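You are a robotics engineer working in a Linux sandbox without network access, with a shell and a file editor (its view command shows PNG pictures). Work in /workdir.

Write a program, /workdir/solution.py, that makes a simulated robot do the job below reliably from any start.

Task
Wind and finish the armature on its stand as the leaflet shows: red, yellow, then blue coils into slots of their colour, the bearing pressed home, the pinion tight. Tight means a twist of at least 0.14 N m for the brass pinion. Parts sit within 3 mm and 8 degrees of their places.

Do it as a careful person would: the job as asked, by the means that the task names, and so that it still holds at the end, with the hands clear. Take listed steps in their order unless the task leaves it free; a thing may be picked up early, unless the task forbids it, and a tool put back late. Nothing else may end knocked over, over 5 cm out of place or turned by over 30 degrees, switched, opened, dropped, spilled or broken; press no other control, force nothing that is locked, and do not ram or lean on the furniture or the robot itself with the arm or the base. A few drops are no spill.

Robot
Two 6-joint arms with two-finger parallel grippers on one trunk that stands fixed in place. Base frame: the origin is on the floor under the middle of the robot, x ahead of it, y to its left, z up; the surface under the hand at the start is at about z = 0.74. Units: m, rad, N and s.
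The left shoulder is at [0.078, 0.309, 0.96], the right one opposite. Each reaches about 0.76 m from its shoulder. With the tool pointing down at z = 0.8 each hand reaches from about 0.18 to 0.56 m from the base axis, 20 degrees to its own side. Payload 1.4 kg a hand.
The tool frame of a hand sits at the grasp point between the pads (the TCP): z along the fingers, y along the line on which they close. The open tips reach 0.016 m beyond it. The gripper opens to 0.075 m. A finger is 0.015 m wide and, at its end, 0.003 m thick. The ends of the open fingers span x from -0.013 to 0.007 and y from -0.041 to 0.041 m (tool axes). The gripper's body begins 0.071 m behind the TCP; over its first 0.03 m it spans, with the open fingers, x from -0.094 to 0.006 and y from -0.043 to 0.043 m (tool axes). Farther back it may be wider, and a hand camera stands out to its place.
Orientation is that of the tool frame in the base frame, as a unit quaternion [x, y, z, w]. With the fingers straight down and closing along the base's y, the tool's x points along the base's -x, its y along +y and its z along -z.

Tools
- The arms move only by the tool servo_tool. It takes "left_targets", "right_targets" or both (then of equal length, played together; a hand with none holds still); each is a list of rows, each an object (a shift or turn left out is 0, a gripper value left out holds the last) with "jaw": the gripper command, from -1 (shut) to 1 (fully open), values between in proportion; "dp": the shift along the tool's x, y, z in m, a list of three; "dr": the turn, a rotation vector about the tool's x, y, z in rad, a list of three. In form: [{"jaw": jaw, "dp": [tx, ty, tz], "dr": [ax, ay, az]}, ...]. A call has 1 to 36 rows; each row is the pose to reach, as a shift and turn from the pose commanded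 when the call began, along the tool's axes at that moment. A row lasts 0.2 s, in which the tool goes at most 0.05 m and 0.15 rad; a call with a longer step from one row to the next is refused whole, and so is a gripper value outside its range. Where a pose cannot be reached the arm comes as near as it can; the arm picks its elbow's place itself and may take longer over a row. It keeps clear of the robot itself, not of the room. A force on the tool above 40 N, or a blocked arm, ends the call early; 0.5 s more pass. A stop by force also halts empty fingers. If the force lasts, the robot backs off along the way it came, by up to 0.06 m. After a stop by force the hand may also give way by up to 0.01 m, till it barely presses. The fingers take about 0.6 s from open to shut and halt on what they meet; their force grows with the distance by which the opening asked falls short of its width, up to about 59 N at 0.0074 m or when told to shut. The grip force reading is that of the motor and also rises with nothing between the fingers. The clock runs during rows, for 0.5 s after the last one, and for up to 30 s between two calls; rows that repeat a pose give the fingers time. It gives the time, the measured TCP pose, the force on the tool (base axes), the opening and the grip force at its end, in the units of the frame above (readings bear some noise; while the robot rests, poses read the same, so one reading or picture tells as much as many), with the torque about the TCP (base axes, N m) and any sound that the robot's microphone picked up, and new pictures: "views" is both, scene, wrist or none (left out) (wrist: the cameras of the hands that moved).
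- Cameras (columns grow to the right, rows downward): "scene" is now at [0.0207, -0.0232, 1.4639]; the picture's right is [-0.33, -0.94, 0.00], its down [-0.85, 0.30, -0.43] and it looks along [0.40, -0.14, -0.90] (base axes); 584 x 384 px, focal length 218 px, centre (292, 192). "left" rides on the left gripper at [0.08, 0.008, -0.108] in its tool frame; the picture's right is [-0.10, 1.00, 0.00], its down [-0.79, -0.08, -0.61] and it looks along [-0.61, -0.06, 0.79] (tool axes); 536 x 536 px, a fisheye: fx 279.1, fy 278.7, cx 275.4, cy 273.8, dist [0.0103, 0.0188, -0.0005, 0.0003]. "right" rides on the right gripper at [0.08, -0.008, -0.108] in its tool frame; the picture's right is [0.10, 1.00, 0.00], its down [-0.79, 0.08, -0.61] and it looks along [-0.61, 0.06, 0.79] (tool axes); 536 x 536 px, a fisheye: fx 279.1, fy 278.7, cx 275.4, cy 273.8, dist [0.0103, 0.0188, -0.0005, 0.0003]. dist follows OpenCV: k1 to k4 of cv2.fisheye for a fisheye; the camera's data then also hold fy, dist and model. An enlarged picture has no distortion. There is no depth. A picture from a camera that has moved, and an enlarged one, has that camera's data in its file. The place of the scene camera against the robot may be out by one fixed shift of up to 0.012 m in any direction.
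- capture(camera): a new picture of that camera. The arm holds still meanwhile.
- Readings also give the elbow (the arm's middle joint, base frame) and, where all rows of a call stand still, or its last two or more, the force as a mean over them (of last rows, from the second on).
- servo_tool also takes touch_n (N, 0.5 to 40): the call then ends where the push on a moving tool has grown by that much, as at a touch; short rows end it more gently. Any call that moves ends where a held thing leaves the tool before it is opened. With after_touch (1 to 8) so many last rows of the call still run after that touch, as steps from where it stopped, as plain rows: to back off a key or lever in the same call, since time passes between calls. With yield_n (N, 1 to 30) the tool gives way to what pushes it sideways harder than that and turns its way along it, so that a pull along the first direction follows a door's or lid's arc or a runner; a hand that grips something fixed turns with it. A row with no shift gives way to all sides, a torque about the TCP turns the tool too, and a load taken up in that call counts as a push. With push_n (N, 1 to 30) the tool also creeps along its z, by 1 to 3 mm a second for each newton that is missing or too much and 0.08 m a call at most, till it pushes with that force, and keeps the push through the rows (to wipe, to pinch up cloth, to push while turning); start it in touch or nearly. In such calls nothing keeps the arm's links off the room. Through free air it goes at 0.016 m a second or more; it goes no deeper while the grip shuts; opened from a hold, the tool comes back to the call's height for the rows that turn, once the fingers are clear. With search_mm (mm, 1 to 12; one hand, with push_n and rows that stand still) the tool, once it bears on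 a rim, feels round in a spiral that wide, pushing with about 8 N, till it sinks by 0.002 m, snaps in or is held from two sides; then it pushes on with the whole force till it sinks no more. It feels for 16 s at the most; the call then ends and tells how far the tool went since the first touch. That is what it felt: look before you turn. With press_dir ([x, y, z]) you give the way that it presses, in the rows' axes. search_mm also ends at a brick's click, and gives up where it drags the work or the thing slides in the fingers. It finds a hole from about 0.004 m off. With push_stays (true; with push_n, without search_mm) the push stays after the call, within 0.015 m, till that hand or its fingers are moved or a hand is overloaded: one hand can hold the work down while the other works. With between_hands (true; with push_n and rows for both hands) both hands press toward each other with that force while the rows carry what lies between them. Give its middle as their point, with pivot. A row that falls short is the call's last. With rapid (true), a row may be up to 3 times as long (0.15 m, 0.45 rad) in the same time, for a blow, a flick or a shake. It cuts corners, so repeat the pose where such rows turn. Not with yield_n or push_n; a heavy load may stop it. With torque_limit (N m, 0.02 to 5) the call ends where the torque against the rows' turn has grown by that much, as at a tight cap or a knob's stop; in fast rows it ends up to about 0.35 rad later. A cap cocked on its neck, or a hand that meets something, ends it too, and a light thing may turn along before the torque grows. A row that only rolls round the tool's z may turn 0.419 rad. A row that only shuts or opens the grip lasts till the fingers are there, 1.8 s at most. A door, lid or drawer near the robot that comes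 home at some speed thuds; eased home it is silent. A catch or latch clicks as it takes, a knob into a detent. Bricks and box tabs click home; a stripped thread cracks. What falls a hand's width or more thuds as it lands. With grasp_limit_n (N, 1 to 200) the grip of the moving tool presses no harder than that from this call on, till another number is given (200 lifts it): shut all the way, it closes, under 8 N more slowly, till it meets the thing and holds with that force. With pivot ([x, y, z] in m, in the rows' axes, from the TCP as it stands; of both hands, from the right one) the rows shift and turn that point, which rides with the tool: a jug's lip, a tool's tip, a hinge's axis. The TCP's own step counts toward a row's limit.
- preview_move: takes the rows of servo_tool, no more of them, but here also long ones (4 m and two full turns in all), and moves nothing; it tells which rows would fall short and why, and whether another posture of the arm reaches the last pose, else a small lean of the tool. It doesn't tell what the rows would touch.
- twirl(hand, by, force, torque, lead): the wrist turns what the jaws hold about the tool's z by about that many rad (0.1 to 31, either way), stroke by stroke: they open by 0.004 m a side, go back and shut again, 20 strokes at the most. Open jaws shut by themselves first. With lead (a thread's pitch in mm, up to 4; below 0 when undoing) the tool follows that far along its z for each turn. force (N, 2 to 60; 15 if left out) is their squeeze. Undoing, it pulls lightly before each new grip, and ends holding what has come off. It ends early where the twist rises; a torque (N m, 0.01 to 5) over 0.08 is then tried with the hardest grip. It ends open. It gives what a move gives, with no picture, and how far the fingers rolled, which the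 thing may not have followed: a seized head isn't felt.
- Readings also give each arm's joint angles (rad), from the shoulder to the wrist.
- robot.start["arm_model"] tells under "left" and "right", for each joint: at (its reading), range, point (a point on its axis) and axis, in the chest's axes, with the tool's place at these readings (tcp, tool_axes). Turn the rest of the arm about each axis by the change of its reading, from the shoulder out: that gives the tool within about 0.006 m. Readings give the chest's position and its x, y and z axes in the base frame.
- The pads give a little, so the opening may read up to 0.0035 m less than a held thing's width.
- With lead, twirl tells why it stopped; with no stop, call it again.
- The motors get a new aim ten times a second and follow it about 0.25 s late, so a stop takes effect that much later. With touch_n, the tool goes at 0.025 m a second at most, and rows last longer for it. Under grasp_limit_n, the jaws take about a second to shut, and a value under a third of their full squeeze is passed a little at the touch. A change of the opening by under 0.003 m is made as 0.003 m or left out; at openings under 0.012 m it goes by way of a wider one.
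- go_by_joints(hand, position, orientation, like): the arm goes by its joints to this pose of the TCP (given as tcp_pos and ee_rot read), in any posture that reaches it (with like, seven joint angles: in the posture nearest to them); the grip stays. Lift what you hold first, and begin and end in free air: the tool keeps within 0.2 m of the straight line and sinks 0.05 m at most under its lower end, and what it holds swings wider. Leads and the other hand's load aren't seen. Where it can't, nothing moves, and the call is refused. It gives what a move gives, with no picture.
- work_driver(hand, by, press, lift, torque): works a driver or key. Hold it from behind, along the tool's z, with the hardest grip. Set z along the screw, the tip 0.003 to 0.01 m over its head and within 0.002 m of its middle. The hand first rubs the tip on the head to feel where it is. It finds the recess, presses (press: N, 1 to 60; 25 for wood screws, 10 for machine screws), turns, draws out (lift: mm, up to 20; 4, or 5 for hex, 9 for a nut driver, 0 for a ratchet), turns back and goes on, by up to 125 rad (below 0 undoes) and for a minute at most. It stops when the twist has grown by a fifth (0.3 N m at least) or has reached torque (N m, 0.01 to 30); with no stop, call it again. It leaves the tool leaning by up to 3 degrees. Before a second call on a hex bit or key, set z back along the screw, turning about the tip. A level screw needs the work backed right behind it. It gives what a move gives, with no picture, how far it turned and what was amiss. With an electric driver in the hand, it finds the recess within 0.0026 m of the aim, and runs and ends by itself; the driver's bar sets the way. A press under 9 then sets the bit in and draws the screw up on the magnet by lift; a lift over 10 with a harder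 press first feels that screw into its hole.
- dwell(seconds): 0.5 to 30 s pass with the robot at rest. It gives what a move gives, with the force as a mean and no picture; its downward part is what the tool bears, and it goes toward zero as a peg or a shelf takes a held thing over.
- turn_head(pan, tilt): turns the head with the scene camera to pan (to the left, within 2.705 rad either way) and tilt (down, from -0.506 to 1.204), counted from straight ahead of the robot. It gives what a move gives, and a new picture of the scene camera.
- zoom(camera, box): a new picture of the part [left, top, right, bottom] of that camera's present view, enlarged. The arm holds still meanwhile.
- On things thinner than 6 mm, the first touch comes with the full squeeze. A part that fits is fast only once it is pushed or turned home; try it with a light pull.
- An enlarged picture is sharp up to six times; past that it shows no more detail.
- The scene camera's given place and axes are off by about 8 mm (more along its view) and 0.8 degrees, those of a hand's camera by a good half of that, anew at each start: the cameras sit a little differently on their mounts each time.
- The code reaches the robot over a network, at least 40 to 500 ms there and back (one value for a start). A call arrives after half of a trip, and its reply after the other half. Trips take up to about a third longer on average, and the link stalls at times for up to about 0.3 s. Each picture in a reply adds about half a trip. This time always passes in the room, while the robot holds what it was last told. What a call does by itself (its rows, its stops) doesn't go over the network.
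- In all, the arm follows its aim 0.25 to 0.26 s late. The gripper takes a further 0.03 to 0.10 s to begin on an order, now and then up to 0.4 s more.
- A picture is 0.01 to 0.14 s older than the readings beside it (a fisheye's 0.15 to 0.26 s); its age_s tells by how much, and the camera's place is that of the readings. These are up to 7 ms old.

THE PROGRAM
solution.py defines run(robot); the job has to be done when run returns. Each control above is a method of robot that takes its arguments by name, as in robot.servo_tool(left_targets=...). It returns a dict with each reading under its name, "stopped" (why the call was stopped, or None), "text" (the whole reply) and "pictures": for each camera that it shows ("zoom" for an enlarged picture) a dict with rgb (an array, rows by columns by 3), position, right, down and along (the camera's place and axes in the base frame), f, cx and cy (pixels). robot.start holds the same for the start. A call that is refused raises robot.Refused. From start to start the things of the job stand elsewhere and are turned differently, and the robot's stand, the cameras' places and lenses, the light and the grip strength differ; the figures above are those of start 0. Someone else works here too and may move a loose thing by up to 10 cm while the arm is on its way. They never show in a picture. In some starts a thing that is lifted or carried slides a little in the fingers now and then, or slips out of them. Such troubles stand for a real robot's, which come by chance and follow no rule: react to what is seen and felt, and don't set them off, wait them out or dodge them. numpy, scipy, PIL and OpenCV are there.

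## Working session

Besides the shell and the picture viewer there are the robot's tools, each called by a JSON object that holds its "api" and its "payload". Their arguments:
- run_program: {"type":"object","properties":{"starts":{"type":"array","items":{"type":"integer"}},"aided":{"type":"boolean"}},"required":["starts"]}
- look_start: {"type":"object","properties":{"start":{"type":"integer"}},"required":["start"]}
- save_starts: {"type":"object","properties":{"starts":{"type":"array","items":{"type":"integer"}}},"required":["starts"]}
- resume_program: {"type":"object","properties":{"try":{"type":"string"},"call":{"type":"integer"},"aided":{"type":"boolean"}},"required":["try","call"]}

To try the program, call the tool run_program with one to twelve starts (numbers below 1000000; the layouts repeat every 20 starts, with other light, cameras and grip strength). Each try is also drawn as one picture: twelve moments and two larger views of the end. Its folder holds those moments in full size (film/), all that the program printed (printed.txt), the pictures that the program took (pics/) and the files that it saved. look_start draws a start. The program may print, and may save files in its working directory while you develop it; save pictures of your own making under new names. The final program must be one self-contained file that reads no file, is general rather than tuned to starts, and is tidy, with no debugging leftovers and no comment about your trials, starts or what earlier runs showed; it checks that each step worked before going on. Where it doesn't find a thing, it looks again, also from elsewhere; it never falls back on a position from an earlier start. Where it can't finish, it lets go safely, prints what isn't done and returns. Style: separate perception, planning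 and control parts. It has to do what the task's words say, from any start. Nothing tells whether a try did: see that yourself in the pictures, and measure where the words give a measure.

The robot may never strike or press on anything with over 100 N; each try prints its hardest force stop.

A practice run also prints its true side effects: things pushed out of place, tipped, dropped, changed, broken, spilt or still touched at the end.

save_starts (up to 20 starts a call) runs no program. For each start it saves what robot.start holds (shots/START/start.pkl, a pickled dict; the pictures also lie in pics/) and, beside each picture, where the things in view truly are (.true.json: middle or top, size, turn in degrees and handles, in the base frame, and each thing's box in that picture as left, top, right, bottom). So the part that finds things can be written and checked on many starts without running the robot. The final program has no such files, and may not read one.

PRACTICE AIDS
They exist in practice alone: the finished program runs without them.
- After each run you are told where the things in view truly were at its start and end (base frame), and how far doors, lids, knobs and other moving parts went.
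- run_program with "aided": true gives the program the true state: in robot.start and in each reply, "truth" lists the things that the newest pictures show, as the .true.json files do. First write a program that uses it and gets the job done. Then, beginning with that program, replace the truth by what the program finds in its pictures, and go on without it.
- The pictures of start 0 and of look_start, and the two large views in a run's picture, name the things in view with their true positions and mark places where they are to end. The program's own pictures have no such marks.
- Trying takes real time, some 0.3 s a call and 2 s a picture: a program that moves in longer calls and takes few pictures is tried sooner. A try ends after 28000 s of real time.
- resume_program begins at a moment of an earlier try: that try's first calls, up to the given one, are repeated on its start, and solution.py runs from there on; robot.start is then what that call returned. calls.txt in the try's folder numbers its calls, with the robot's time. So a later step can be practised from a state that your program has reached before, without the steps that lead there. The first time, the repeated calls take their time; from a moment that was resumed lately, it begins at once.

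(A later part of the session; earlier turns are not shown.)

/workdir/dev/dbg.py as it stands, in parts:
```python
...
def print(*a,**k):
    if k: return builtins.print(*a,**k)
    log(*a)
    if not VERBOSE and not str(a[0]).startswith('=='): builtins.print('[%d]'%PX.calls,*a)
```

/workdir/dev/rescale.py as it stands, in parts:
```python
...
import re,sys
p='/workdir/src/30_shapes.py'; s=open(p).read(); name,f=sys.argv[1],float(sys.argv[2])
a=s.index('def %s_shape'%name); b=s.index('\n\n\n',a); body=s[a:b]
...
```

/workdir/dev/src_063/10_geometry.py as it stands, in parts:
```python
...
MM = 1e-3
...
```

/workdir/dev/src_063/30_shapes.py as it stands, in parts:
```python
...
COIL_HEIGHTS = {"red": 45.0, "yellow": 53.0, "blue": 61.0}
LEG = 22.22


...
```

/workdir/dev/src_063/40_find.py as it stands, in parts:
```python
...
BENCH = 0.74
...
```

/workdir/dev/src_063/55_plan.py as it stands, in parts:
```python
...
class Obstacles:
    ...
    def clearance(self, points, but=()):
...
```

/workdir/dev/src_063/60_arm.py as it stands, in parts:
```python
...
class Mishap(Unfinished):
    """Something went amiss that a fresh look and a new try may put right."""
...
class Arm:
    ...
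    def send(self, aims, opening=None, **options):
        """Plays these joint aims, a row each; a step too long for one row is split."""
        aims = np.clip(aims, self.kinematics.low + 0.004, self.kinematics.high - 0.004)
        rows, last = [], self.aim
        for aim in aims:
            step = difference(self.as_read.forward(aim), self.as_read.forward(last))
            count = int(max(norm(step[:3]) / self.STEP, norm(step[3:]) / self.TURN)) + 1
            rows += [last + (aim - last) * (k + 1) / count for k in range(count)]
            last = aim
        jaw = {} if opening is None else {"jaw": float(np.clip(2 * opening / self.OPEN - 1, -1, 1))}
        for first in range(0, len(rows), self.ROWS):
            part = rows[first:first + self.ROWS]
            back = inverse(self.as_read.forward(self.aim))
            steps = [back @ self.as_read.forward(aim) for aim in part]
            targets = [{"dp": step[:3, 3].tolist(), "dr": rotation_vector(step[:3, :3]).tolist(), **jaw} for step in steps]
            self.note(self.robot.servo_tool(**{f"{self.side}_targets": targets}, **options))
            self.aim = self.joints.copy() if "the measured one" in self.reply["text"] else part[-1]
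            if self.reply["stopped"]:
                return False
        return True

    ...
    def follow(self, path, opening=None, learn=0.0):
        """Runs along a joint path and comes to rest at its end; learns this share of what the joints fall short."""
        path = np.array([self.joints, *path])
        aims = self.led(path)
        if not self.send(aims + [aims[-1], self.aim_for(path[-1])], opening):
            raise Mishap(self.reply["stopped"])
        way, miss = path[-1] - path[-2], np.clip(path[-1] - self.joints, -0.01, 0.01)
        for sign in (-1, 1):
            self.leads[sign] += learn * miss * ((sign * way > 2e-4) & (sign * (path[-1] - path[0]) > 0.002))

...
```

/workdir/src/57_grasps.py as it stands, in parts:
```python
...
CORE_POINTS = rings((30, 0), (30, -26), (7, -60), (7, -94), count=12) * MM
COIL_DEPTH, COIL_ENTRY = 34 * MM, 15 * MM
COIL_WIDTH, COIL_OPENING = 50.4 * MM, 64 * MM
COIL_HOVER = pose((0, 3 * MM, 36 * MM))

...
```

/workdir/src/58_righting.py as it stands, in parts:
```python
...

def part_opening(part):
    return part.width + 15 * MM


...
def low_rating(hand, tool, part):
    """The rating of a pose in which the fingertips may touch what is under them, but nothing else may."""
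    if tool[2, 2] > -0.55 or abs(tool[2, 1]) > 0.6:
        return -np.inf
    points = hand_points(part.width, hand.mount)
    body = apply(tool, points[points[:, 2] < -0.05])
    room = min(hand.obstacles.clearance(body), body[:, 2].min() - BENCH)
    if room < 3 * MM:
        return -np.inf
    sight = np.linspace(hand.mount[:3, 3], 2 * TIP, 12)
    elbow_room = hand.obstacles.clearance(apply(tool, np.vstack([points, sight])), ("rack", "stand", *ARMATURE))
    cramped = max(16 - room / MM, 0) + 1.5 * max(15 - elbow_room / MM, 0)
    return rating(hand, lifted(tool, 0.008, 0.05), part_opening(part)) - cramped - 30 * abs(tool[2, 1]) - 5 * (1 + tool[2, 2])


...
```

```bash
cd /workdir && grep -v "found\|in hand\|coil in mouth" runs/064_start8/log.txt | sed -n '/DROPPED yellow/,$p' | cut -c1-150 | head -48; cat src/50_kinematics.py
```

```text
[203] DROPPED yellow 1 [442.7  81.5 869.9]
[219] == checkpoint dropped_yellow call 219
[222]   coil seated 0.05 [ 1.3 -0.4  4. ] [1.  3.3 0.9]
[223]   coil seated 0.06 [  1.1  -0.6 -11.2] [1.8 2.9 1.1]
[223] --- yellow 3 (1, 1) left 28 -8.2
[232]   at coil [ 0.9  0.6 -1.8] [0.1 0.5 0. ] dq [  0.3   9.  -22.   11.    5.3   4.6] F [-4.3 -0.3 -1.5] w 63.7
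[245] --- yellow 1 0 right 40 -21.8
[255]   at coil [-2.9 -2.8 -5. ] [-0.4  0.7 -0.1] dq [ 0.4 -6.9  9.7 -3.9  3.6  4.8] F [-6.7 -5.4 -0.1] w 64.1
[273]   coil seated 0.67 [-0.   0.3 -0. ] [-0.3  0.   0.2]
[284]   fallen? 0.18 [ 507.  -105.1  757.8] [-0.25  0.2   0.95] [-0.63 -0.78 -0.  ]
[284]   fallen? 0.20 [483.2 -90.5 760.5] [ 0.54  0.77 -0.34] [-0.83  0.42 -0.36]
[284]   fallen? 0.17 [ 499.5 -108.7  767.4] [ 0.6  -0.18 -0.78] [0.74 0.49 0.46]
[285]   fallen? 0.07 [ 510.6 -118.3  755.5] [-0.27  0.37  0.89] [-0.72 -0.69  0.07]
[285]   fallen? 0.20 [482.  -87.2 769.3] [ 0.54  0.59 -0.6 ] [-0.84  0.45 -0.31]
[285]   fallen? 0.15 [ 504.3 -105.2  778.7] [-0.05 -0.45 -0.89] [ 0.8   0.51 -0.3 ]
[286]   fallen? 0.19 [484.2 -85.  771.8] [ 0.44  0.51 -0.74] [-0.87  0.45 -0.21]
[286]   fallen? 0.16 [ 505.7 -113.3  759.8] [-0.26  0.28  0.92] [-0.56 -0.82  0.09]
[286]   fallen? 0.15 [ 504.3 -100.5  790.2] [ 0.07 -0.36 -0.93] [ 0.81  0.56 -0.15]
[296]   fallen? 0.63 [236.2 305.6 742.3] [-0.3  -0.95  0.08] [-0.95  0.31  0.  ]
[296] --- right yellow coil left grasp -36 end 2 (0, -1) -18.2
[298] trying again: the yellow coil is not seen where it should be
[315]   coil seated 0.17 [ 1.5 -1.8  4.9] [4.8 1.6 1.3]
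[325]   fallen? 0.17 [ 507.5 -108.6  754.4] [-0.2   0.28  0.94] [-0.67 -0.74  0.08]
[325]   fallen? 0.21 [482.7 -90.2 764.5] [ 0.54  0.68 -0.5 ] [-0.84  0.46 -0.28]
[325]   fallen? 0.22 [ 513.  -108.9  762.7] [ 0.12 -0.28 -0.95] [ 0.89  0.45 -0.02]
[326]   fallen? 0.16 [ 505.5 -108.1  759.3] [-0.2   0.26  0.95] [-0.66 -0.75  0.06]
[326]   fallen? 0.19 [482.8 -90.9 762.8] [ 0.54  0.71 -0.45] [-0.84  0.46 -0.28]
[326]   fallen? 0.20 [ 512.3 -108.9  764.1] [ 0.12 -0.29 -0.95] [ 0.89  0.46 -0.02]
[327]   fallen? 0.09 [ 466.8 -101.8  814.3] [ 0.96  0.06 -0.29] [-0.03  0.99  0.13]
[327]   fallen? 0.14 [ 506.9 -108.8  756.2] [-0.27  0.25  0.93] [-0.63 -0.78  0.03]
[327]   fallen? 0.20 [480.5 -92.4 767.7] [ 0.56  0.73 -0.4 ] [-0.83  0.47 -0.3 ]
[327]   fallen? 0.16 [ 503.4 -106.1  783.2] [ 0.09 -0.32 -0.94] [ 0.81  0.57 -0.12]
[328]   fallen? 0.09 [ 468.1 -101.1  810.1] [ 0.96  0.03 -0.27] [-0.01  1.    0.07]
[328]   fallen? 0.21 [481.  -91.3 767.8] [ 0.55  0.69 -0.47] [-0.83  0.46 -0.31]
[328]   fallen? 0.20 [ 500.7 -111.1  779.8] [ 0.18 -0.02 -0.98] [0.56 0.83 0.09]
[339]   fallen? 1.00 [229.1 304.8 743. ] [-0.31 -0.95  0.11] [-0.95  0.32  0.08]
[339] --- right yellow coil left grasp -36 end 2 (0, -1) -14.9
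[341]   fallen at [229.  305.2 743.1] [-0.3  -0.95  0.11] [-0.95  0.31  0.09]
[345]   fallen at [231.1 303.8 745. ] [-0.31 -0.95  0.1 ] [-0.95  0.31  0.01]
[347]   at fallen [  39.8  -46.  -109.7] [ 13.8 -32.3  14.7] dq [ 524.7  564.5  177.4 -582.3  294.2 1043.6] F [ 4.6 -2.2 -0.5] w 67.0
[350] trying again: the yellow coil is not between the fingers
[367]   coil seated 0.15 [ 1.5 -1.7  3.3] [5.6 1.2 0.5]
[378]   fallen? 0.22 [481.  -92.  770.4] [ 0.57  0.67 -0.47] [-0.82  0.47 -0.32]
[378]   fallen? 0.15 [ 509.2 -107.1  753.8] [-0.23  0.22  0.95] [-0.67 -0.75  0.01]
[378]   fallen? 0.22 [ 508.5 -108.7  775.9] [ 0.12 -0.31 -0.94] [ 0.87  0.49 -0.05]
[379]   fallen? 0.16 [ 511.4 -104.7  751. ] [-0.27  0.15  0.95] [-0.63 -0.77 -0.06]
[379]   fallen? 0.20 [488.1 -90.7 750.8] [ 0.53  0.77 -0.35] [-0.84  0.41 -0.35]
[379]   fallen? 0.22 [ 512.1 -109.1  767.1] [ 0.12 -0.3  -0.95] [ 0.89  0.46 -0.03]
# ======================================================================================
# Planning: the arm's kinematics
# ======================================================================================

JOINTS = [0, 1, 3, 4, 5, 6]


class Kinematics:
    """One arm's six joints, from the model that the robot gives at the start."""

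    def __init__(self, start, side):
        model, chest = start["arm_model"][side], np.array(start["chest position"])
        self.home = np.array(model["at"])[JOINTS]
        self.low, self.high = np.array(model["range"])[JOINTS].T
        self.points = np.array(model["point"])[JOINTS] + chest
        self.axes = unit(np.array(model["axis"])[JOINTS])
        self.crosses = [np.cross(np.eye(3), axis) for axis in self.axes]
        self.tool = pose(model["tcp"] + chest, Rotation.from_matrix(np.transpose(model["tool_axes"])).as_matrix())

    def corrected(self, errors):
        """The same arm with errors in its six joint readings and in the place of its base."""
        other = copy.copy(self)
        other.home, other.points, other.tool = self.home - errors[:6], self.points + errors[6:], shifted(self.tool, errors[6:])
        return other

    def chain(self, joints):
        """The tool's pose and its Jacobian."""
        link, axes, points = np.eye(4), [], []
        for axis, cross, point, angle in zip(self.axes, self.crosses, self.points, joints - self.home):
            axes.append(link[:3, :3] @ axis)
            points.append(apply(link, point))
            turn = np.eye(3) + np.sin(angle) * cross + (1 - np.cos(angle)) * cross @ cross
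            link = link @ pose(point - turn @ point, turn)
        tool = link @ self.tool
        return tool, np.vstack([np.cross(axes, tool[:3, 3] - np.array(points)).T, np.transpose(axes)])

    def forward(self, joints):
        return self.chain(joints)[0]

    def bearing(self, point):
        """The direction in which the arm reaches out to this point."""
        way = point - self.points[0]
        return np.arctan2(way[1], way[0])

    def solve(self, goal, joints=None):
        """The joint angles for a tool pose, limits aside, or None where the arm is too short."""
        if joints is None:
            bearing = self.bearing(goal[:3, 3])
            turn = wrap(np.arctan2(-goal[0, 1], goal[1, 1]) - bearing)
            joints = np.array([self.axes[0, 2] * bearing, 0.6, 1.3, 1.0, np.pi / 2, np.sign(self.axes[5, 2]) * turn])
        for _ in range(30):
            tool, jacobian = self.chain(joints)
            error = difference(goal, tool)
            if np.abs(error).max() < 1e-6:
                return joints
            step = np.linalg.solve(jacobian.T @ jacobian + 1e-6 * np.eye(6), jacobian.T @ error)
            joints = joints + step * min(1.0, 0.5 / np.abs(step).max())
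        return None

    def margin(self, joints):
        """How far the joints are from their nearest limit; the stretched elbow counts as one."""
        if joints is None:
            return -np.pi
        return min((joints - self.low).min(), (self.high - joints).min(), 0.55 * (joints[2] - 0.3))


def hand_axes(heading, tilt):
    """Fingers down, the camera looking along heading, the tips swung ahead by tilt."""
    return rotation(heading * Z) @ rotation(-tilt * Y) @ np.diag([-1.0, 1.0, -1.0])
```

```bash
cd /workdir && grep -h "\-\-\- right" runs/064*/log.txt | cut -c1-100; grep -v "found\|in hand" runs/064_start10/log.txt | sed -n '/DROPPED blue/,$p' | cut -c1-130 | sed -n '18,52p'; grep -B8 "STOPPED" runs/064_start7/log.txt | cut -c1-140
```

```text
[124] --- right red coil left grasp -68 end 10 None -17.4
[142] --- right red coil right grasp 52 end 3 (1, 1) -8.7
[403] --- right blue coil left grasp -44 end 8 (3, -1) -2.8
[496] --- right blue coil left grasp -44 end 8 (3, -1) -2.7
[584] --- right blue coil left grasp -44 end 8 (3, -1) -2.7
[240] --- right yellow coil left grasp -80 end 14 None -19.2
[257] --- right yellow coil right grasp 52 end 5 (2, 1) -4.7
[407] --- right blue coil left grasp 56 end 7 (3, 1) -13.4
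[120] --- right red coil left grasp -68 end 10 None -19.7
[138] --- right red coil right grasp 52 end 3 (1, 1) -7.7
[278] --- right yellow coil left grasp -36 end 2 (0, -1) -16.0
[407] --- right blue coil left grasp 56 end 0 0 -3.5
[132] --- right red coil left grasp -88 end 10 None -23.9
[150] --- right red coil right grasp 52 end 3 (1, 1) -17.0
[303] --- right yellow coil left grasp -64 end 25 None -18.5
[323] --- right yellow coil right grasp 56 end 0 0 -8.0
[362] --- right yellow coil right grasp 56 end 0 0 -5.8
[458] --- right blue coil left grasp 56 end 0 0 -27.1
[116] --- right red coil left grasp -68 end 10 None -34.8
[134] --- right red coil right grasp 52 end 3 (1, 1) -22.9
[296] --- right yellow coil left grasp -36 end 2 (0, -1) -18.2
[339] --- right yellow coil left grasp -36 end 2 (0, -1) -14.9
[392] --- right yellow coil left grasp -40 end 2 (0, -1) -22.8
[467] --- right yellow coil left grasp -36 end 2 (0, -1) -16.3
[118] --- right red coil left grasp 76 end 25 None -9.6
[139] --- right red coil left grasp 56 end 0 0 -3.9
[258] --- right yellow coil left grasp 4 end 5 (2, 1) -9.8
[415] --- right blue coil left grasp -48 end 10 (4, -1) -2.9
[408]   at fallen [ 0.8 -0.4 -0. ] [ 0.1 -0.2 -0.2] dq [ 4.6 -3.7 -5.1 -3.4  8.9  3.8] F [-0.1 -0.4 -0.4] w 67.0
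[410]   gripped [ 1.7 -0.1  1.4] [ 0.  -0.5 -0.1] dq [ 1.   5.  -2.7 -2.4  5.5  4.5] F [-2.4  0.5  0.2] w 50.2
[414]   coil in mouth [-4.7  1.  40.3] [-1.8  1.8  0.2]
[416]   coil in mouth [-0.  -1.9 18.9] [-1.4 -1.3 -0.8]
[418]   coil in mouth [ 1.1 -0.7  6.3] [-0.6 -0.9 -0.3]
[420]   coil in mouth [-0.1  4.3  0.6] [ 3.7 -0.4  0.6]
[423]   coil in mouth [ 0.2  4.6 36.3] [ 3.7 -0.8  0.4]
[425]   coil in mouth [ 2.4 -0.2 18.7] [ 0.  -1.  -0.2]
[427]   coil in mouth [ 1.3 -0.4  6.3] [-0.1 -0.6 -0.4]
[429]   coil in mouth [-2.4 -0.7  5.8] [-0.6  2.3  0.6]
[431]   coil in mouth [ 1.4 -0.2  5.9] [-0.2  1.   0.5]
[433]   coil in mouth [ 0.4 -0.3  6. ] [-0.4  0.9  0.2]
[435]   coil in mouth [-4.5  5.   1.2] [ 2.2  0.6 -0.1]
[438]   coil in mouth [-4.   5.3 36.1] [ 2.3  0.6 -0.1]
[440]   coil in mouth [ 2.5  0.1 34.6] [ 0.3 -0.4 -0. ]
[442]   coil in mouth [-0.3 -2.  17.9] [-1.3  0.2 -0.1]
[444]   coil in mouth [ 1.1 -0.7  6.1] [-0.2 -0.4 -0.1]
[446]   coil in mouth [ 0.3 -0.7  6.3] [-0.2  0.1  0.1]
[448]   coil in mouth [-2.8  4.9  1.6] [3.  0.4 0.1]
[451]   coil in mouth [-3.1  5.  34.6] [2.7 1.3 0.4]
[453]   coil in mouth [ 0.2 -0.7 36.7] [ 0.  -0.3 -0.3]
[455]   coil in mouth [ 0.2 -0.3 20.6] [ 0.4 -0.5 -0.4]
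[457]   coil in mouth [-2.4 -1.1  6. ] [-0.8  1.5  0.3]
[461]   coil in mouth [ 0.2 -0.7  8.1] [-1.3  0.7  0.2]
[463]   coil in mouth [-5.4  5.4  1.5] [ 3.9  0.6 -0.1]
[465] trying again: the blue coil does not go in
[489]   coil seated 0.08 [ 0.2  0.1 -5.1] [ 0.1  0.3 -2.1]
[496]   fallen? 0.90 [390.9 196.5 742.1] [0.01 1.   0.09] [ 1.   -0.01 -0.  ]
[496] --- right blue coil left grasp -44 end 8 (3, -1) -2.7
[498]   fallen at [386.8 193.7 741.2] [0.01 1.   0.07] [ 1.   -0.01 -0.02]
[500]   fallen at [387.1 193.3 741.9] [0.   1.   0.06] [ 1.   -0.   -0.02]
[501]   at fallen [2.7 1.3 0.2] [ 0.4 -0.7 -0.2] dq [ 2.3 -5.  -5.7 -2.8 11.8 -0.9] F [-0.4  0.7  0. ] w 65.0
[503]   gripped [3.5 1.2 1.8] [ 0.4 -0.9 -0.2] dq [ 3.1  3.9 -4.2  2.7  6.3  4. ] F [-1.2 -0.2  0.4] w 50.2
[507]   coil in mouth [-4.9  2.5 42.2] [0.4 1.5 0.4]
[509]   coil in mouth [ 1.9 -1.  33.9] [-0.9 -1.7  0.5]
[321]   fallen? 0.16 [524.6 -98.9 758.6] [-0.51  0.15  0.85] [-0.69 -0.65 -0.3 ]
[322]   fallen? 0.24 [527.3 -97.6 758.9] [-0.55  0.17  0.82] [-0.68 -0.66 -0.32]
[323]   fallen? 0.86 [350.7  53.3 739.3] [-0.87  0.5   0.01] [-0.5  -0.87 -0.01]
[323] --- right yellow coil right grasp 56 end 0 0 -8.0
[325]   fallen at [351.1  51.  742.4] [-0.86  0.5   0.03] [-0.5  -0.86 -0.01]
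[327]   fallen at [351.7  50.2 742.6] [-0.86  0.5   0.02] [-0.5  -0.86 -0.01]
[328]   at fallen [ 1.4  2.1 -1.8] [ 0.1 -0.  -0. ] dq [  0.6   5.5 -17.6  -1.3   4.9   3.9] F [-2.2 -5.8  0.2] w 66.7
[330]   gripped [ 1.1  1.4 -1.2] [ 0.2  0.2 -0.1] dq [ 0.6  7.2  0.6 -0.8  1.4  4.5] F [0.9 0.7 1.7] w 49.9
[331]    [331] STOPPED stopped in row 10 (right hand): the held thing left the tool; the commanded pose is now the measured onegrep: warning: stray \ before -
grep: warning: stray \ before -
```

```bash
cd /workdir && grep -A3 "^\[34[67]\] servo" runs/064_start8/replies.txt | cut -c1-700; python3 - <<'E'
import pickle,numpy as np
np.set_printoptions(precision=2,suppress=True,linewidth=200)
f=open('runs/064_start8/moves.pkl','rb')
while True:
    try: m=pickle.load(f)
    except EOFError: break
    if 339<=m[0]<=347: print(m[0],m[1],'from',m[2],'to',m[3][-1],'got',m[4])
E
```

```text
[346] servo_tool {'left_targets': 36}
clock: 683.7
left_tcp_pos: [0.1897, 0.3375, 0.8647]
left_ee_rot: [-0.372, 0.895, 0.237, 0.06]
--
[347] servo_tool {'left_targets': 3}
clock: 685.0
left_tcp_pos: [0.1874, 0.344, 0.8677]
left_ee_rot: [-0.378, 0.891, 0.244, 0.06]
340 left from [-0.22  0.52  1.44  1.52  1.68  0.2 ] to [0.54 0.11 2.63 0.72 2.34 1.87] got [-0.22  0.53  1.44  1.52  1.68  0.21]
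344 left from [-0.22  0.53  1.44  1.52  1.68  0.21] to [0.53 0.25 2.66 0.56 2.34 1.86] got [ 0.22 -0.16  2.56  0.89  2.1   1.17]
347 left from [ 0.22 -0.16  2.56  0.89  2.1   1.17] to [0.56 0.33 2.71 0.39 2.36 1.91] got [ 0.04 -0.24  2.54  0.96  2.07  0.87]
```

```bash
cd /workdir && python3 - <<'E'
import pickle,numpy as np,glob
np.set_printoptions(precision=2,suppress=True,linewidth=200)
for pat in ('runs/05[69]*','runs/064*'):
    Q=[];bad=[]
    for p in sorted(glob.glob(pat+'/moves.pkl')):
        f=open(p,'rb')
        while True:
            try: m=pickle.load(f)
            except EOFError: break
            Q.append(m[3][-1])
            if np.abs(m[3][-1]-m[4]).max()>0.15: bad.append((p[5:17],m[0],m[1],m[3][-1],m[4]))
    Q=np.array(Q); print(pat,len(Q),Q.min(0),Q.max(0),np.percentile(Q[:,2],[90,99,99.9]))
    for b in bad[:14]: print('  ',*b)
s=pickle.load(open(glob.glob('shots/*/start.pkl')[0],'rb')); print(np.array(s['arm_model']['left']['range']))
E
grep -A24 "^\[340\] servo" runs/064_start8/replies.txt | cut -c1-400 | grep -v "right_\|chest\|head"
```

```text
runs/05[69]* 6566 [-0.98 -0.12  0.37 -0.07  0.84 -1.66] [0.94 1.2  2.7  1.5  2.23 1.96] [1.87 2.36 2.5 ]
runs/064* 1405 [-0.97 -0.49  0.45 -0.28  0.55 -1.72] [1.21 1.23 2.76 1.51 2.51 1.92] [1.85 2.27 2.69]
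   064_start8/m 297 left [0.54 0.1  2.66 0.67 2.38 1.91] [0.55 0.   2.53 0.81 2.16 1.43]
   064_start8/m 301 left [ 0.55 -0.09  2.47  0.96  2.17  1.43] [0.51 0.03 2.26 1.09 1.98 1.  ]
   064_start8/m 302 left [-0.89 -0.02  1.74  1.26  1.53 -0.11] [-0.2   0.49  1.41  1.51  1.7   0.2 ]
   064_start8/m 318 left [ 0.29  0.75  0.88  1.4   1.55 -0.01] [-0.19  0.52  1.4   1.52  1.68  0.19]
   064_start8/m 320 left [ 0.4   0.18  1.71  1.19  1.55 -0.01] [-0.19  0.52  1.41  1.52  1.68  0.19]
   064_start8/m 322 left [-0.89 -0.02  1.74  1.26  1.53 -0.11] [-0.22  0.52  1.41  1.52  1.68  0.19]
   064_start8/m 333 left [-0.01  0.69  0.97  1.41  1.55 -0.01] [-0.22  0.52  1.42  1.52  1.68  0.2 ]
   064_start8/m 335 left [-0.02  0.06  1.84  1.17  1.55 -0.01] [-0.22  0.52  1.43  1.52  1.68  0.2 ]
   064_start8/m 337 left [ 0.6  -0.3   2.16  1.22  1.55 -0.01] [-0.22  0.52  1.44  1.52  1.68  0.2 ]
   064_start8/m 340 left [0.54 0.11 2.63 0.72 2.34 1.87] [-0.22  0.53  1.44  1.52  1.68  0.21]
   064_start8/m 344 left [0.53 0.25 2.66 0.56 2.34 1.86] [ 0.22 -0.16  2.56  0.89  2.1   1.17]
   064_start8/m 347 left [0.56 0.33 2.71 0.39 2.36 1.91] [ 0.04 -0.24  2.54  0.96  2.07  0.87]
   064_start8/m 349 left [0.04 0.81 2.54 0.96 2.07 0.87] [-0.27  0.31  2.19  1.51  2.37  0.21]
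   064_start8/m 353 left [-0.27  0.01  2.19  1.51  2.37  0.21] [-0.27  0.32  2.19  1.51  2.37  0.21]
[[-2.58  3.02]
 [-1.54  2.06]
 [ 0.    0.  ]
 [ 0.03  3.05]
 [-1.54  1.54]
 [ 0.03  3.11]
 [-2.06  2.06]]
[340] servo_tool {'left_targets': 34}
clock: 666.0
left_tcp_pos: [0.3321, 0.3709, 0.9383]
left_ee_rot: [-0.202, 0.963, 0.054, -0.169]
left_force: [-1.3, -1.0, 1.2]
left_torque: [0.01, -0.06, -0.06]
left_width: 0.067
left_finger_force: 0.0
left_joint angles: [-0.222, 0.525, 0.0, 1.436, 1.52, 1.682, 0.209]
left_elbow: [0.209, 0.3341, 1.1881]
left hand out of reach, approached as far as the arm can: row 1 (row 1: joint 4 at its end (1 is at the shoulder); short by 0.022 m and 0.122 rad)
left joints allow a turn about the tool's z of: [2.269, -1.92]
[341] zoom {'camera': 'left', 'box': [174, 73, 263, 162]}
3.93 times; it has an f, cx and cy of its own
```

```bash
cd /workdir && grep -c "out of reach" runs/*/replies.txt | grep -v ":0"; grep -h "out of reach" runs/*/replies.txt | cut -c1-260 | sed 's/[0-9.]\+/N/g' | sort | uniq -c | sort -rn | head; grep -m3 "out of reach" runs/064_start8/replies.txt | cut -c1-400; grep -hv "^\[\|^clock\|^left_\|^right_\|^chest\|^head\|joints allow\|times; it has" runs/05[69]*/replies.txt | sed 's/-\?[0-9.]\+/N/g' | cut -c1-200 | sort | uniq -c | sort -rn | head -20
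```

```text
runs/064_start8/replies.txt:41
     22 left hand out of reach, approached as far as the arm can: row N (row N: the arm would meet the robot's body; short by N m and N rad)
     19 left hand out of reach, approached as far as the arm can: row N (row N: joint N at its end (N is at the shoulder); short by N m and N rad)
left hand out of reach, approached as far as the arm can: row 21 (row 21: the arm would meet the robot's body; short by 0.008 m and 0.087 rad)
left hand out of reach, approached as far as the arm can: row 17 (row 17: joint 4 at its end (1 is at the shoulder); short by 0.008 m and 0.017 rad)
left hand out of reach, approached as far as the arm can: row 1 (row 1: joint 4 at its end (1 is at the shoulder); short by 0.023 m and 0.087 rad)
     24 heard: snap
      1 stopped in row N (right hand): the held thing left the tool; the commanded pose is now the measured one
```

```bash
cd /workdir && python3 - <<'E'
def sub(path,old,new):
    s=open(path).read(); assert s.count(old)==1,(path,old,s.count(old)); open(path,'w').write(s.replace(old,new))
A='src/60_arm.py'
sub(A,'''            self.aim = self.joints.copy() if "the measured one" in self.reply["text"] else part[-1]
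            if self.reply["stopped"]:
                return False
''','''            short = "out of reach" in self.reply["text"]
            self.aim = self.joints.copy() if short or "the measured one" in self.reply["text"] else part[-1]
            if short or self.reply["stopped"]:
                return False
''')
sub(A,'raise Mishap(self.reply["stopped"])','raise Mishap(self.reply["stopped"] or f"the {self.side} arm falls short of its goal")')
sub(A,'"""Plays these joint aims, a row each; a step too long for one row is split."""','"""Plays these joint aims, a row each, splitting a step too long for one row; tells whether all were played."""')
R='src/58_righting.py'
sub(R,'''    room = min(hand.obstacles.clearance(body), body[:, 2].min() - BENCH)
''','''    room = min(hand.obstacles.clearance(body), body[:, 2].min() - BENCH, body[:, 0].min() - TRUNK)
''')
sub(R,'''def part_opening(part):''','''TRUNK = 0.17


def part_opening(part):''')
sub('src/45_fallen.py','50.4 * MM','COIL_WIDTH')
sub('src/57_grasps.py','''COIL_DEPTH, COIL_ENTRY = 34 * MM, 15 * MM
COIL_WIDTH, COIL_OPENING = 50.4 * MM, 64 * MM
''','''COIL_DEPTH, COIL_ENTRY, COIL_OPENING = 34 * MM, 15 * MM, 64 * MM
''')
sub('src/30_shapes.py','LEG = 22.22\n','LEG, COIL_WIDTH = 22.22, 50.4 * MM\n')
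E
cat src/10_geometry.py src/20_fit.py
```

```text
# ======================================================================================
# Geometry: a pose is a 4 x 4 matrix, lengths are in metres
# ======================================================================================

MM = 1e-3
DEG = np.pi / 180
X, Y, Z = np.eye(3)
ORIGIN = np.zeros(3)


def rotation(vector):
    return Rotation.from_rotvec(np.asarray(vector, float)).as_matrix()


def rotation_vector(matrix):
    return Rotation.from_matrix(matrix).as_rotvec()


def pose(position=ORIGIN, axes=np.eye(3)):
    result = np.eye(4)
    result[:3, :3], result[:3, 3] = axes, position
    return result


def inverse(frame):
    return pose(-frame[:3, :3].T @ frame[:3, 3], frame[:3, :3].T)


def apply(frame, points):
    return np.asarray(points) @ frame[:3, :3].T + frame[:3, 3]


def upright(position, heading=0.0):
    return pose(position, rotation(heading * Z))


def shifted(frame, shift):
    return pose(frame[:3, 3] + shift, frame[:3, :3])


def nudged(frame, step):
    """The frame shifted by step[:3] and turned about its origin by step[3:] (outer axes)."""
    return pose(frame[:3, 3] + step[:3], rotation(step[3:]) @ frame[:3, :3])


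def turned(frame, point, turn):
    """The frame turned about a point, both given in its own axes."""
    return frame @ pose(point, rotation(turn)) @ pose(-point)


def difference(goal, frame):
    """The step that nudges frame onto goal."""
    return np.r_[goal[:3, 3] - frame[:3, 3], rotation_vector(goal[:3, :3] @ frame[:3, :3].T)]


def unit(vectors):
    return vectors / (np.linalg.norm(vectors, axis=-1, keepdims=True) + 1e-12)


def norm(vector):
    return float(np.linalg.norm(vector))


def wrap(angle, period=2 * np.pi):
    return (angle + period / 2) % period - period / 2


def heading_of(frame):
    return np.arctan2(frame[1, 0], frame[0, 0])


def lean_of(frame):
    return np.arccos(np.clip(frame[2, 2], -1, 1))


def radial(angles):
    angles = np.asarray(angles, float)
    return np.stack([np.cos(angles), np.sin(angles), np.zeros_like(angles)], -1)


def rectangle(half_x, half_y, height=0.0):
    return np.array([[half_x, half_y, height], [-half_x, half_y, height],
                     [-half_x, -half_y, height], [half_x, -half_y, height]], float)


def rings(*profile, count=72):
    """The corners of a body of revolution, from its (radius, height) profile."""
    out = radial(np.arange(count) * 2 * np.pi / count)
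    return np.vstack([out * radius + height * Z for radius, height in profile])


# ======================================================================================
# Perception: pictures, and fitting the outline of a known shape to them
# ======================================================================================

class View:
    """A white-balanced picture with its camera."""

    def __init__(self, picture, white=np.ones(3)):
        self.rgb = cv2.GaussianBlur(picture["rgb"].astype(np.float32), (0, 0), 0.7)
        self.rgb *= (white.mean() / white).astype(np.float32)
        axes = np.column_stack([picture["right"], picture["down"], picture["along"]])
        self.pose = pose(picture["position"], Rotation.from_matrix(axes).as_matrix())
        self.focal = np.array([picture["f"], picture.get("fy", picture["f"])])
        self.centre = np.array([picture["cx"], picture["cy"]]) - 0.5
        self.dist = picture["dist"] if picture.get("model") == "fisheye" else None
        self.size = np.array(self.rgb.shape[1::-1])

    @cached_property
    def hsv(self):
        return to_hsv(self.rgb)

    @property
    def eye(self):
        return self.pose[:3, 3]

    def project(self, points):
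        local = (np.asarray(points) - self.eye) @ self.pose[:3, :3]
        if self.dist is None:
            return self.centre + self.focal * local[..., :2] / np.maximum(local[..., 2:], 1e-4)
        off_axis = np.linalg.norm(local[..., :2], axis=-1, keepdims=True) + 1e-12
        angle = np.arctan2(off_axis, local[..., 2:])
        bent = angle * np.polyval(np.r_[self.dist[::-1], 1.0], angle ** 2)
        return self.centre + self.focal * bent * local[..., :2] / off_axis

    def ray(self, pixels):
        flat = (np.asarray(pixels, float) - self.centre) / self.focal
        if self.dist is not None:
            bent = np.linalg.norm(flat, axis=-1, keepdims=True) + 1e-12
            angle = bent
            for _ in range(8):
                angle = bent / np.polyval(np.r_[self.dist[::-1], 1.0], angle ** 2)
            flat = flat / bent * np.tan(np.minimum(angle, 1.5))
        return unit(np.concatenate([flat, np.ones_like(flat[..., :1])], -1)) @ self.pose[:3, :3].T

    def on_level(self, pixels, height):
        """Where the rays of these pixels meet the level plane at this height."""
        rays = self.ray(pixels)
        return self.eye + rays * (height - self.eye[2]) / np.minimum(rays[..., 2:], -1e-3)

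    def shows(self, pixels, border=4):
        return np.all((pixels > border) & (pixels < self.size - 1 - border), axis=-1)

    def pixels_per_metre(self, point):
        side = unit(np.cross(point - self.eye, self.pose[:3, 1])) * MM
        return norm(self.project(point + side) - self.project(point)) / MM

    def sample(self, pixels):
        grid = pixels.astype(np.float32)
        return cv2.remap(self.rgb, grid[..., 0], grid[..., 1], cv2.INTER_LINEAR, borderMode=cv2.BORDER_REPLICATE)

    def colours_at(self, pixels):
        index = np.clip(np.rint(pixels).astype(int), 0, self.size - 1)
        return self.hsv[index[..., 1], index[..., 0]]


def to_hsv(rgb):
    return cv2.cvtColor(np.ascontiguousarray(rgb, np.float32), cv2.COLOR_RGB2HSV)


def colour(hue, spread, least, most=1.0, darkest=14.0):
    """A test on HSV values for a range of hue and saturation."""
    def test(hsv):
        return ((np.abs(wrap(hsv[..., 0] - hue, 360.0)) <= spread) & (hsv[..., 1] >= least)
                & (hsv[..., 1] <= most) & (hsv[..., 2] >= darkest))
    return test


def border_of(inside):
    """An edge test: this colour on the inner side and another on the outer."""
    return lambda a, b: inside(a) & ~inside(b)


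def between(outside, ratio):
    """An edge test: this colour on the outer side, and the inner side darker by this ratio."""
    return lambda a, b: outside(b) & (a[..., 2] < ratio * b[..., 2])


def brighter(ratio, inside=None):
    """An edge test: the inner side is brighter by this ratio (darker, for a ratio under 1)."""
    def test(a, b):
        step = a[..., 2] > ratio * b[..., 2] if ratio > 1 else a[..., 2] < ratio * b[..., 2]
        return step if inside is None else step & inside(a)
    return test


class Outline:
    """Points on the visible edges of a shape, in its own frame, as seen from an eye.

    Each point has the edge's direction, a direction into the inner side and a colour test.
    Sizes are given in millimetres.
    """

    def __init__(self, eye):
        self.eye = eye / MM
        self.tests, self.rows = [], []

    def add(self, points, along, inward, test):
        if test not in self.tests:
            self.tests.append(test)
        kind = np.full((len(points), 1), self.tests.index(test))
        self.rows.append(np.hstack([points, np.broadcast_to(along, points.shape),
                                    np.broadcast_to(inward, points.shape), kind]))

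    def line(self, start, end, inward, test, gap=1.5):
        start, end = np.asarray(start, float), np.asarray(end, float)
        count = max(1, int(round(norm(end - start) / gap)))
        share = (np.arange(count)[:, None] + 0.5) / count
        self.add(start + share * (end - start), unit(end - start), inward, test)

    def loop(self, corners, test, gap=1.5, trim=0.1):
        """A flat convex face; the edges stop short of its corners."""
        corners = np.asarray(corners, float)
        for start, end in zip(corners, np.roll(corners, -1, 0)):
            cut = trim * (end - start)
            self.line(start + cut, end - cut, unit(corners.mean(0) - (start + end) / 2), test, gap)

    def silhouette(self, corners, test, count=60):
        """The rim of the convex body that these corners span."""
        middle = corners.mean(0)
        ahead = unit(middle - self.eye)
        side = unit(np.cross(ahead, Z + 0.01 * X))
        seen = (corners - self.eye) @ np.column_stack([side, np.cross(ahead, side), ahead])
        flat = (seen[:, :2] / seen[:, 2:] * 1e3).astype(np.float32)
        order = cv2.convexHull(flat, returnPoints=False).ravel()
        order = np.roll(order, -order.argmin())
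        order = np.r_[order, order[0]]
        run = np.r_[0, np.cumsum(np.linalg.norm(np.diff(flat[order].astype(float), axis=0), axis=1))]
        spots = np.interp((np.arange(count) + 0.5) / count * run[-1], run, np.arange(len(order)))
        starts, ends = corners[order[spots.astype(int)]], corners[order[spots.astype(int) + 1]]
        points = starts + (spots % 1)[:, None] * (ends - starts)
        self.add(points, unit(ends - starts), unit(middle - points), test)

    def sweep(self, sections, test, gap=1.5):
        """The two rims of a bar that runs through these cross-sections."""
        for first, second in zip(sections, sections[1:]):
            way = second.mean(0) - first.mean(0)
            across = np.cross(way, first.mean(0) - self.eye)
            if norm(across) > 0.3 * norm(way) * norm(first.mean(0) - self.eye):
                for side in (unit(across), -unit(across)):
                    outmost = ((first + second) @ side).argmax()
                    self.line(first[outmost], second[outmost], -side, test, gap)

    def circle(self, radius, height, test, inward=(-1, 0), side=0, count=60):
        """A level circle; inward is (outward, upward); side 1 or -1 keeps its near or far part."""
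        out = radial((np.arange(count) + 0.5) * 2 * np.pi / count)
        if side:
            out = out[side * (out @ self.eye - radius) > 0.1 * norm(self.eye[:2])]
        self.add(out * radius + height * Z, np.cross(Z, out), inward[0] * out + inward[1] * Z, test)

    def flanks(self, radius, low, high, test, gap=1.5):
        """The two straight sides of an upright cylinder."""
        distance = norm(self.eye[:2])
        if distance > 1.5 * radius:
            for sign in (-1, 1):
                out = radial(np.arctan2(self.eye[1], self.eye[0]) + sign * np.arccos(radius / distance))
                self.line(out * radius + low * Z, out * radius + high * Z, -out, test, gap)

    def hide(self, radius, low, high):
        """Drops the points so far that lie behind this upright cylinder."""
        rows = np.vstack(self.rows)
        start, way = rows[:, :3], self.eye - rows[:, :3]
        square = (way[:, :2] ** 2).sum(1) + 1e-9
        nearest = -(start[:, :2] * way[:, :2]).sum(1) / square
        half = np.sqrt(np.maximum(nearest ** 2 - ((start[:, :2] ** 2).sum(1) - radius ** 2) / square, 0))
        levels = (np.array([[low], [high]]) - start[:, 2]) / (way[:, 2] + 1e-9)
        enter = np.maximum(np.maximum(nearest - half, levels.min(0)), 0)
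        leave = np.minimum(np.minimum(nearest + half, levels.max(0)), 1)
        self.rows = [rows[leave <= enter]]


class Probes:
    """The outline of a shape laid over a view: short scan lines across its edges."""

    SIDE = 3

    def __init__(self, view, shape, frame):
        outline = shape(apply(inverse(frame), view.eye))
        rows = np.vstack(outline.rows)
        points = rows[:, :3] * MM
        pixels, along, inward = (view.project(apply(frame, points + 0.1 * MM * way))
                                 for way in (0, rows[:, 3:6], rows[:, 6:9]))
        along = along - pixels
        step = 0.1 * MM * view.pixels_per_metre(frame[:3, 3])
        normals = unit(along[:, ::-1] * (1, -1))
        facing = ((inward - pixels) * normals).sum(1)
        keep = view.shows(pixels) & (np.linalg.norm(along, axis=1) > 0.15 * step) & (np.abs(facing) > 0.08 * step)
        self.view, self.tests, self.kinds = view, outline.tests, rows[keep, 9]
        self.points, self.pixels = points[keep], pixels[keep]
        self.normals = (-np.sign(facing)[:, None] * normals)[keep]

    def passes(self, inner, outer):
        passed = np.zeros(inner.shape[:-1], bool)
        for kind, test in enumerate(self.tests):
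            rows = self.kinds == kind
            passed[rows] = test(inner[rows], outer[rows])
        return passed

    def best_shift(self, reach, stride):
        """The shift in the picture, within reach, at which most colour tests pass, and their share."""
        steps = np.arange(-(reach // stride), reach // stride + 1) * stride
        shifts = np.stack(np.meshgrid(steps, steps), -1).reshape(-1, 2)
        if not len(self.points):
            return np.zeros(2), 0.0
        spots, side = self.pixels[:, None] + shifts, max(stride, 2.0) * self.normals[:, None]
        score = self.passes(self.view.colours_at(spots - side), self.view.colours_at(spots + side)).mean(0)
        score = cv2.GaussianBlur(score.reshape(len(steps), -1), (0, 0), 0.6).ravel()
        return shifts[score.argmax()], score.max()

    def scan(self, reach):
        """Finds along each scan line the colour steps that pass its test, as offsets in pixels."""
        self.offsets = np.full((len(self.points), 1), 1e3)
        if not len(self.points):
            return
        steps = np.arange(-reach - self.SIDE, reach + self.SIDE + 1)
        lines = self.pixels[:, None] + steps[:, None] * self.normals[:, None]
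        across = self.normals[:, None, ::-1] * (1, -1)
        profile = sum(self.view.sample(lines + k * across) for k in (-1.2, 0, 1.2)) / 3
        slope = np.pad(profile[:, 2:] - profile[:, :-2], ((0, 0), (1, 1), (0, 0)))
        slope = np.linalg.norm(slope - 0.6 * slope.mean(-1, keepdims=True), axis=-1)
        before, here, after = (slope[:, self.SIDE + k:len(steps) - self.SIDE + k] for k in (-1, 0, 1))
        hsv = to_hsv(profile)
        found = (here >= before) & (here > after) & (here > 1.5)
        found &= here > 0.6 * maximum_filter1d(slope, 7, axis=1)[:, self.SIDE:-self.SIDE]
        found &= self.passes(hsv[:, :-2 * self.SIDE], hsv[:, 2 * self.SIDE:]) & self.view.shows(lines[:, self.SIDE:-self.SIDE])
        peak = 0.5 * (before - after) / np.minimum(before - 2 * here + after, -1e-6)
        self.offsets = np.where(found, steps[self.SIDE:-self.SIDE] + peak, 1e3)

    def offsets_at(self, frame):
        return ((self.view.project(apply(frame, self.points)) - self.pixels) * self.normals).sum(1)

    def misses(self, frame):
        """How far each point lies from the nearest step on its scan line."""
        gaps = self.offsets - self.offsets_at(frame)[:, None]
        return gaps[np.arange(len(gaps)), np.abs(gaps).argmin(1)]


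class Fit:
    """A fitted pose, the share of the outline that supports it in each view, and its doubt."""

    def __init__(self, frame, shares, doubt):
        self.pose, self.shares, self.doubt = frame, shares, doubt
        self.share = float(np.mean(shares))


def spread(shift, lean, turn):
    """How far a pose may be from its guess: in millimetres, and degrees of lean and of turn."""
    return np.r_[np.broadcast_to(shift, 3) * MM, lean * DEG, lean * DEG, turn * DEG]


def slide_onto(view, shape, guess, reach):
    """The guess moved across the view, by up to reach, to where its outline matches best."""
    scale = view.pixels_per_metre(guess[:3, 3])
    pixels = max(reach * scale, 4.0)
    shift, score = Probes(view, shape, guess).best_shift(pixels, float(np.clip(pixels / 16, 1.5, 5)))
    ray = view.ray(view.project(guess[:3, 3]) + shift)
    return pose(view.eye + ray * norm(guess[:3, 3] - view.eye), guess[:3, :3]), score


def fit_shape(views, shape, guess, leeway, reach=2 * MM, start=None):
    """The pose at which the shape's outline lies on the edges in the views.

    The leeway holds it to the guess along the shape's own axes; reach is how far edges are sought.
    """
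    frame = guess if start is None else start
    to_own = np.kron(np.eye(2), guess[:3, :3].T) / leeway[:, None]
    for share_of_reach in (1.0, 0.5, 0.25, 0.0):
        probes = [Probes(view, shape, frame) for view in views]
        widths = [max(2.5, share_of_reach * reach * view.pixels_per_metre(frame[:3, 3])) for view in views]
        for probe, width in zip(probes, widths):
            probe.scan(int(width) + 2)
        slopes = [np.column_stack([(probe.offsets_at(nudged(frame, 1e-5 * e)) - probe.offsets_at(frame)) / 1e-5
                                   for e in np.eye(6)]) for probe in probes]
        for narrowing in (1.2, 1.0, 0.8, 0.7, 0.6):
            normal, pull = to_own.T @ to_own, to_own.T @ to_own @ difference(guess, frame)
            for probe, slope, width in zip(probes, slopes, widths):
                misses = probe.misses(frame)
                weights = np.maximum(1 - (misses / (narrowing * width)) ** 2, 0) ** 2 / max(1.0, 0.4 * width) ** 2
                normal += slope.T @ (weights[:, None] * slope)
                pull += slope.T @ (weights * misses)
            frame = nudged(frame, np.linalg.solve(normal, pull))
    shares = [np.mean(np.abs(probe.misses(frame)) < 1.2) if len(probe.points) > 10 else 0.0 for probe in probes]
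    return Fit(frame, shares, np.sqrt(np.diag(np.linalg.inv(normal))))


def locate(view, shape, guess, leeway, reach):
    """Finds a shape within reach of where it is guessed to be."""
    start, _ = slide_onto(view, shape, guess, reach)
    return fit_shape([view], shape, guess, leeway, min(reach / 2, 3 * MM), start)


def locate_landmark(view, shape, guess, reach):
    """Finds a shape with a camera whose own place is in doubt, also in depth and in turn."""
    sight, leeway = unit(guess[:3, 3] - view.eye), spread(25, 6, 6)
    starts = [slide_onto(view, shape, shifted(guess, depth * sight) @ upright(ORIGIN, turn * DEG), reach)
              for depth in np.linspace(-0.03, 0.03, 7) for turn in (-4, 0, 4)]
    rough = [fit_shape([view], shape, guess, leeway, 6 * MM, start).pose for start, _ in sorted(starts, key=lambda match: -match[1])[:4]]
    return max((fit_shape([view], shape, guess, leeway, 2 * MM, start) for start in rough), key=lambda fit: fit.share)
```

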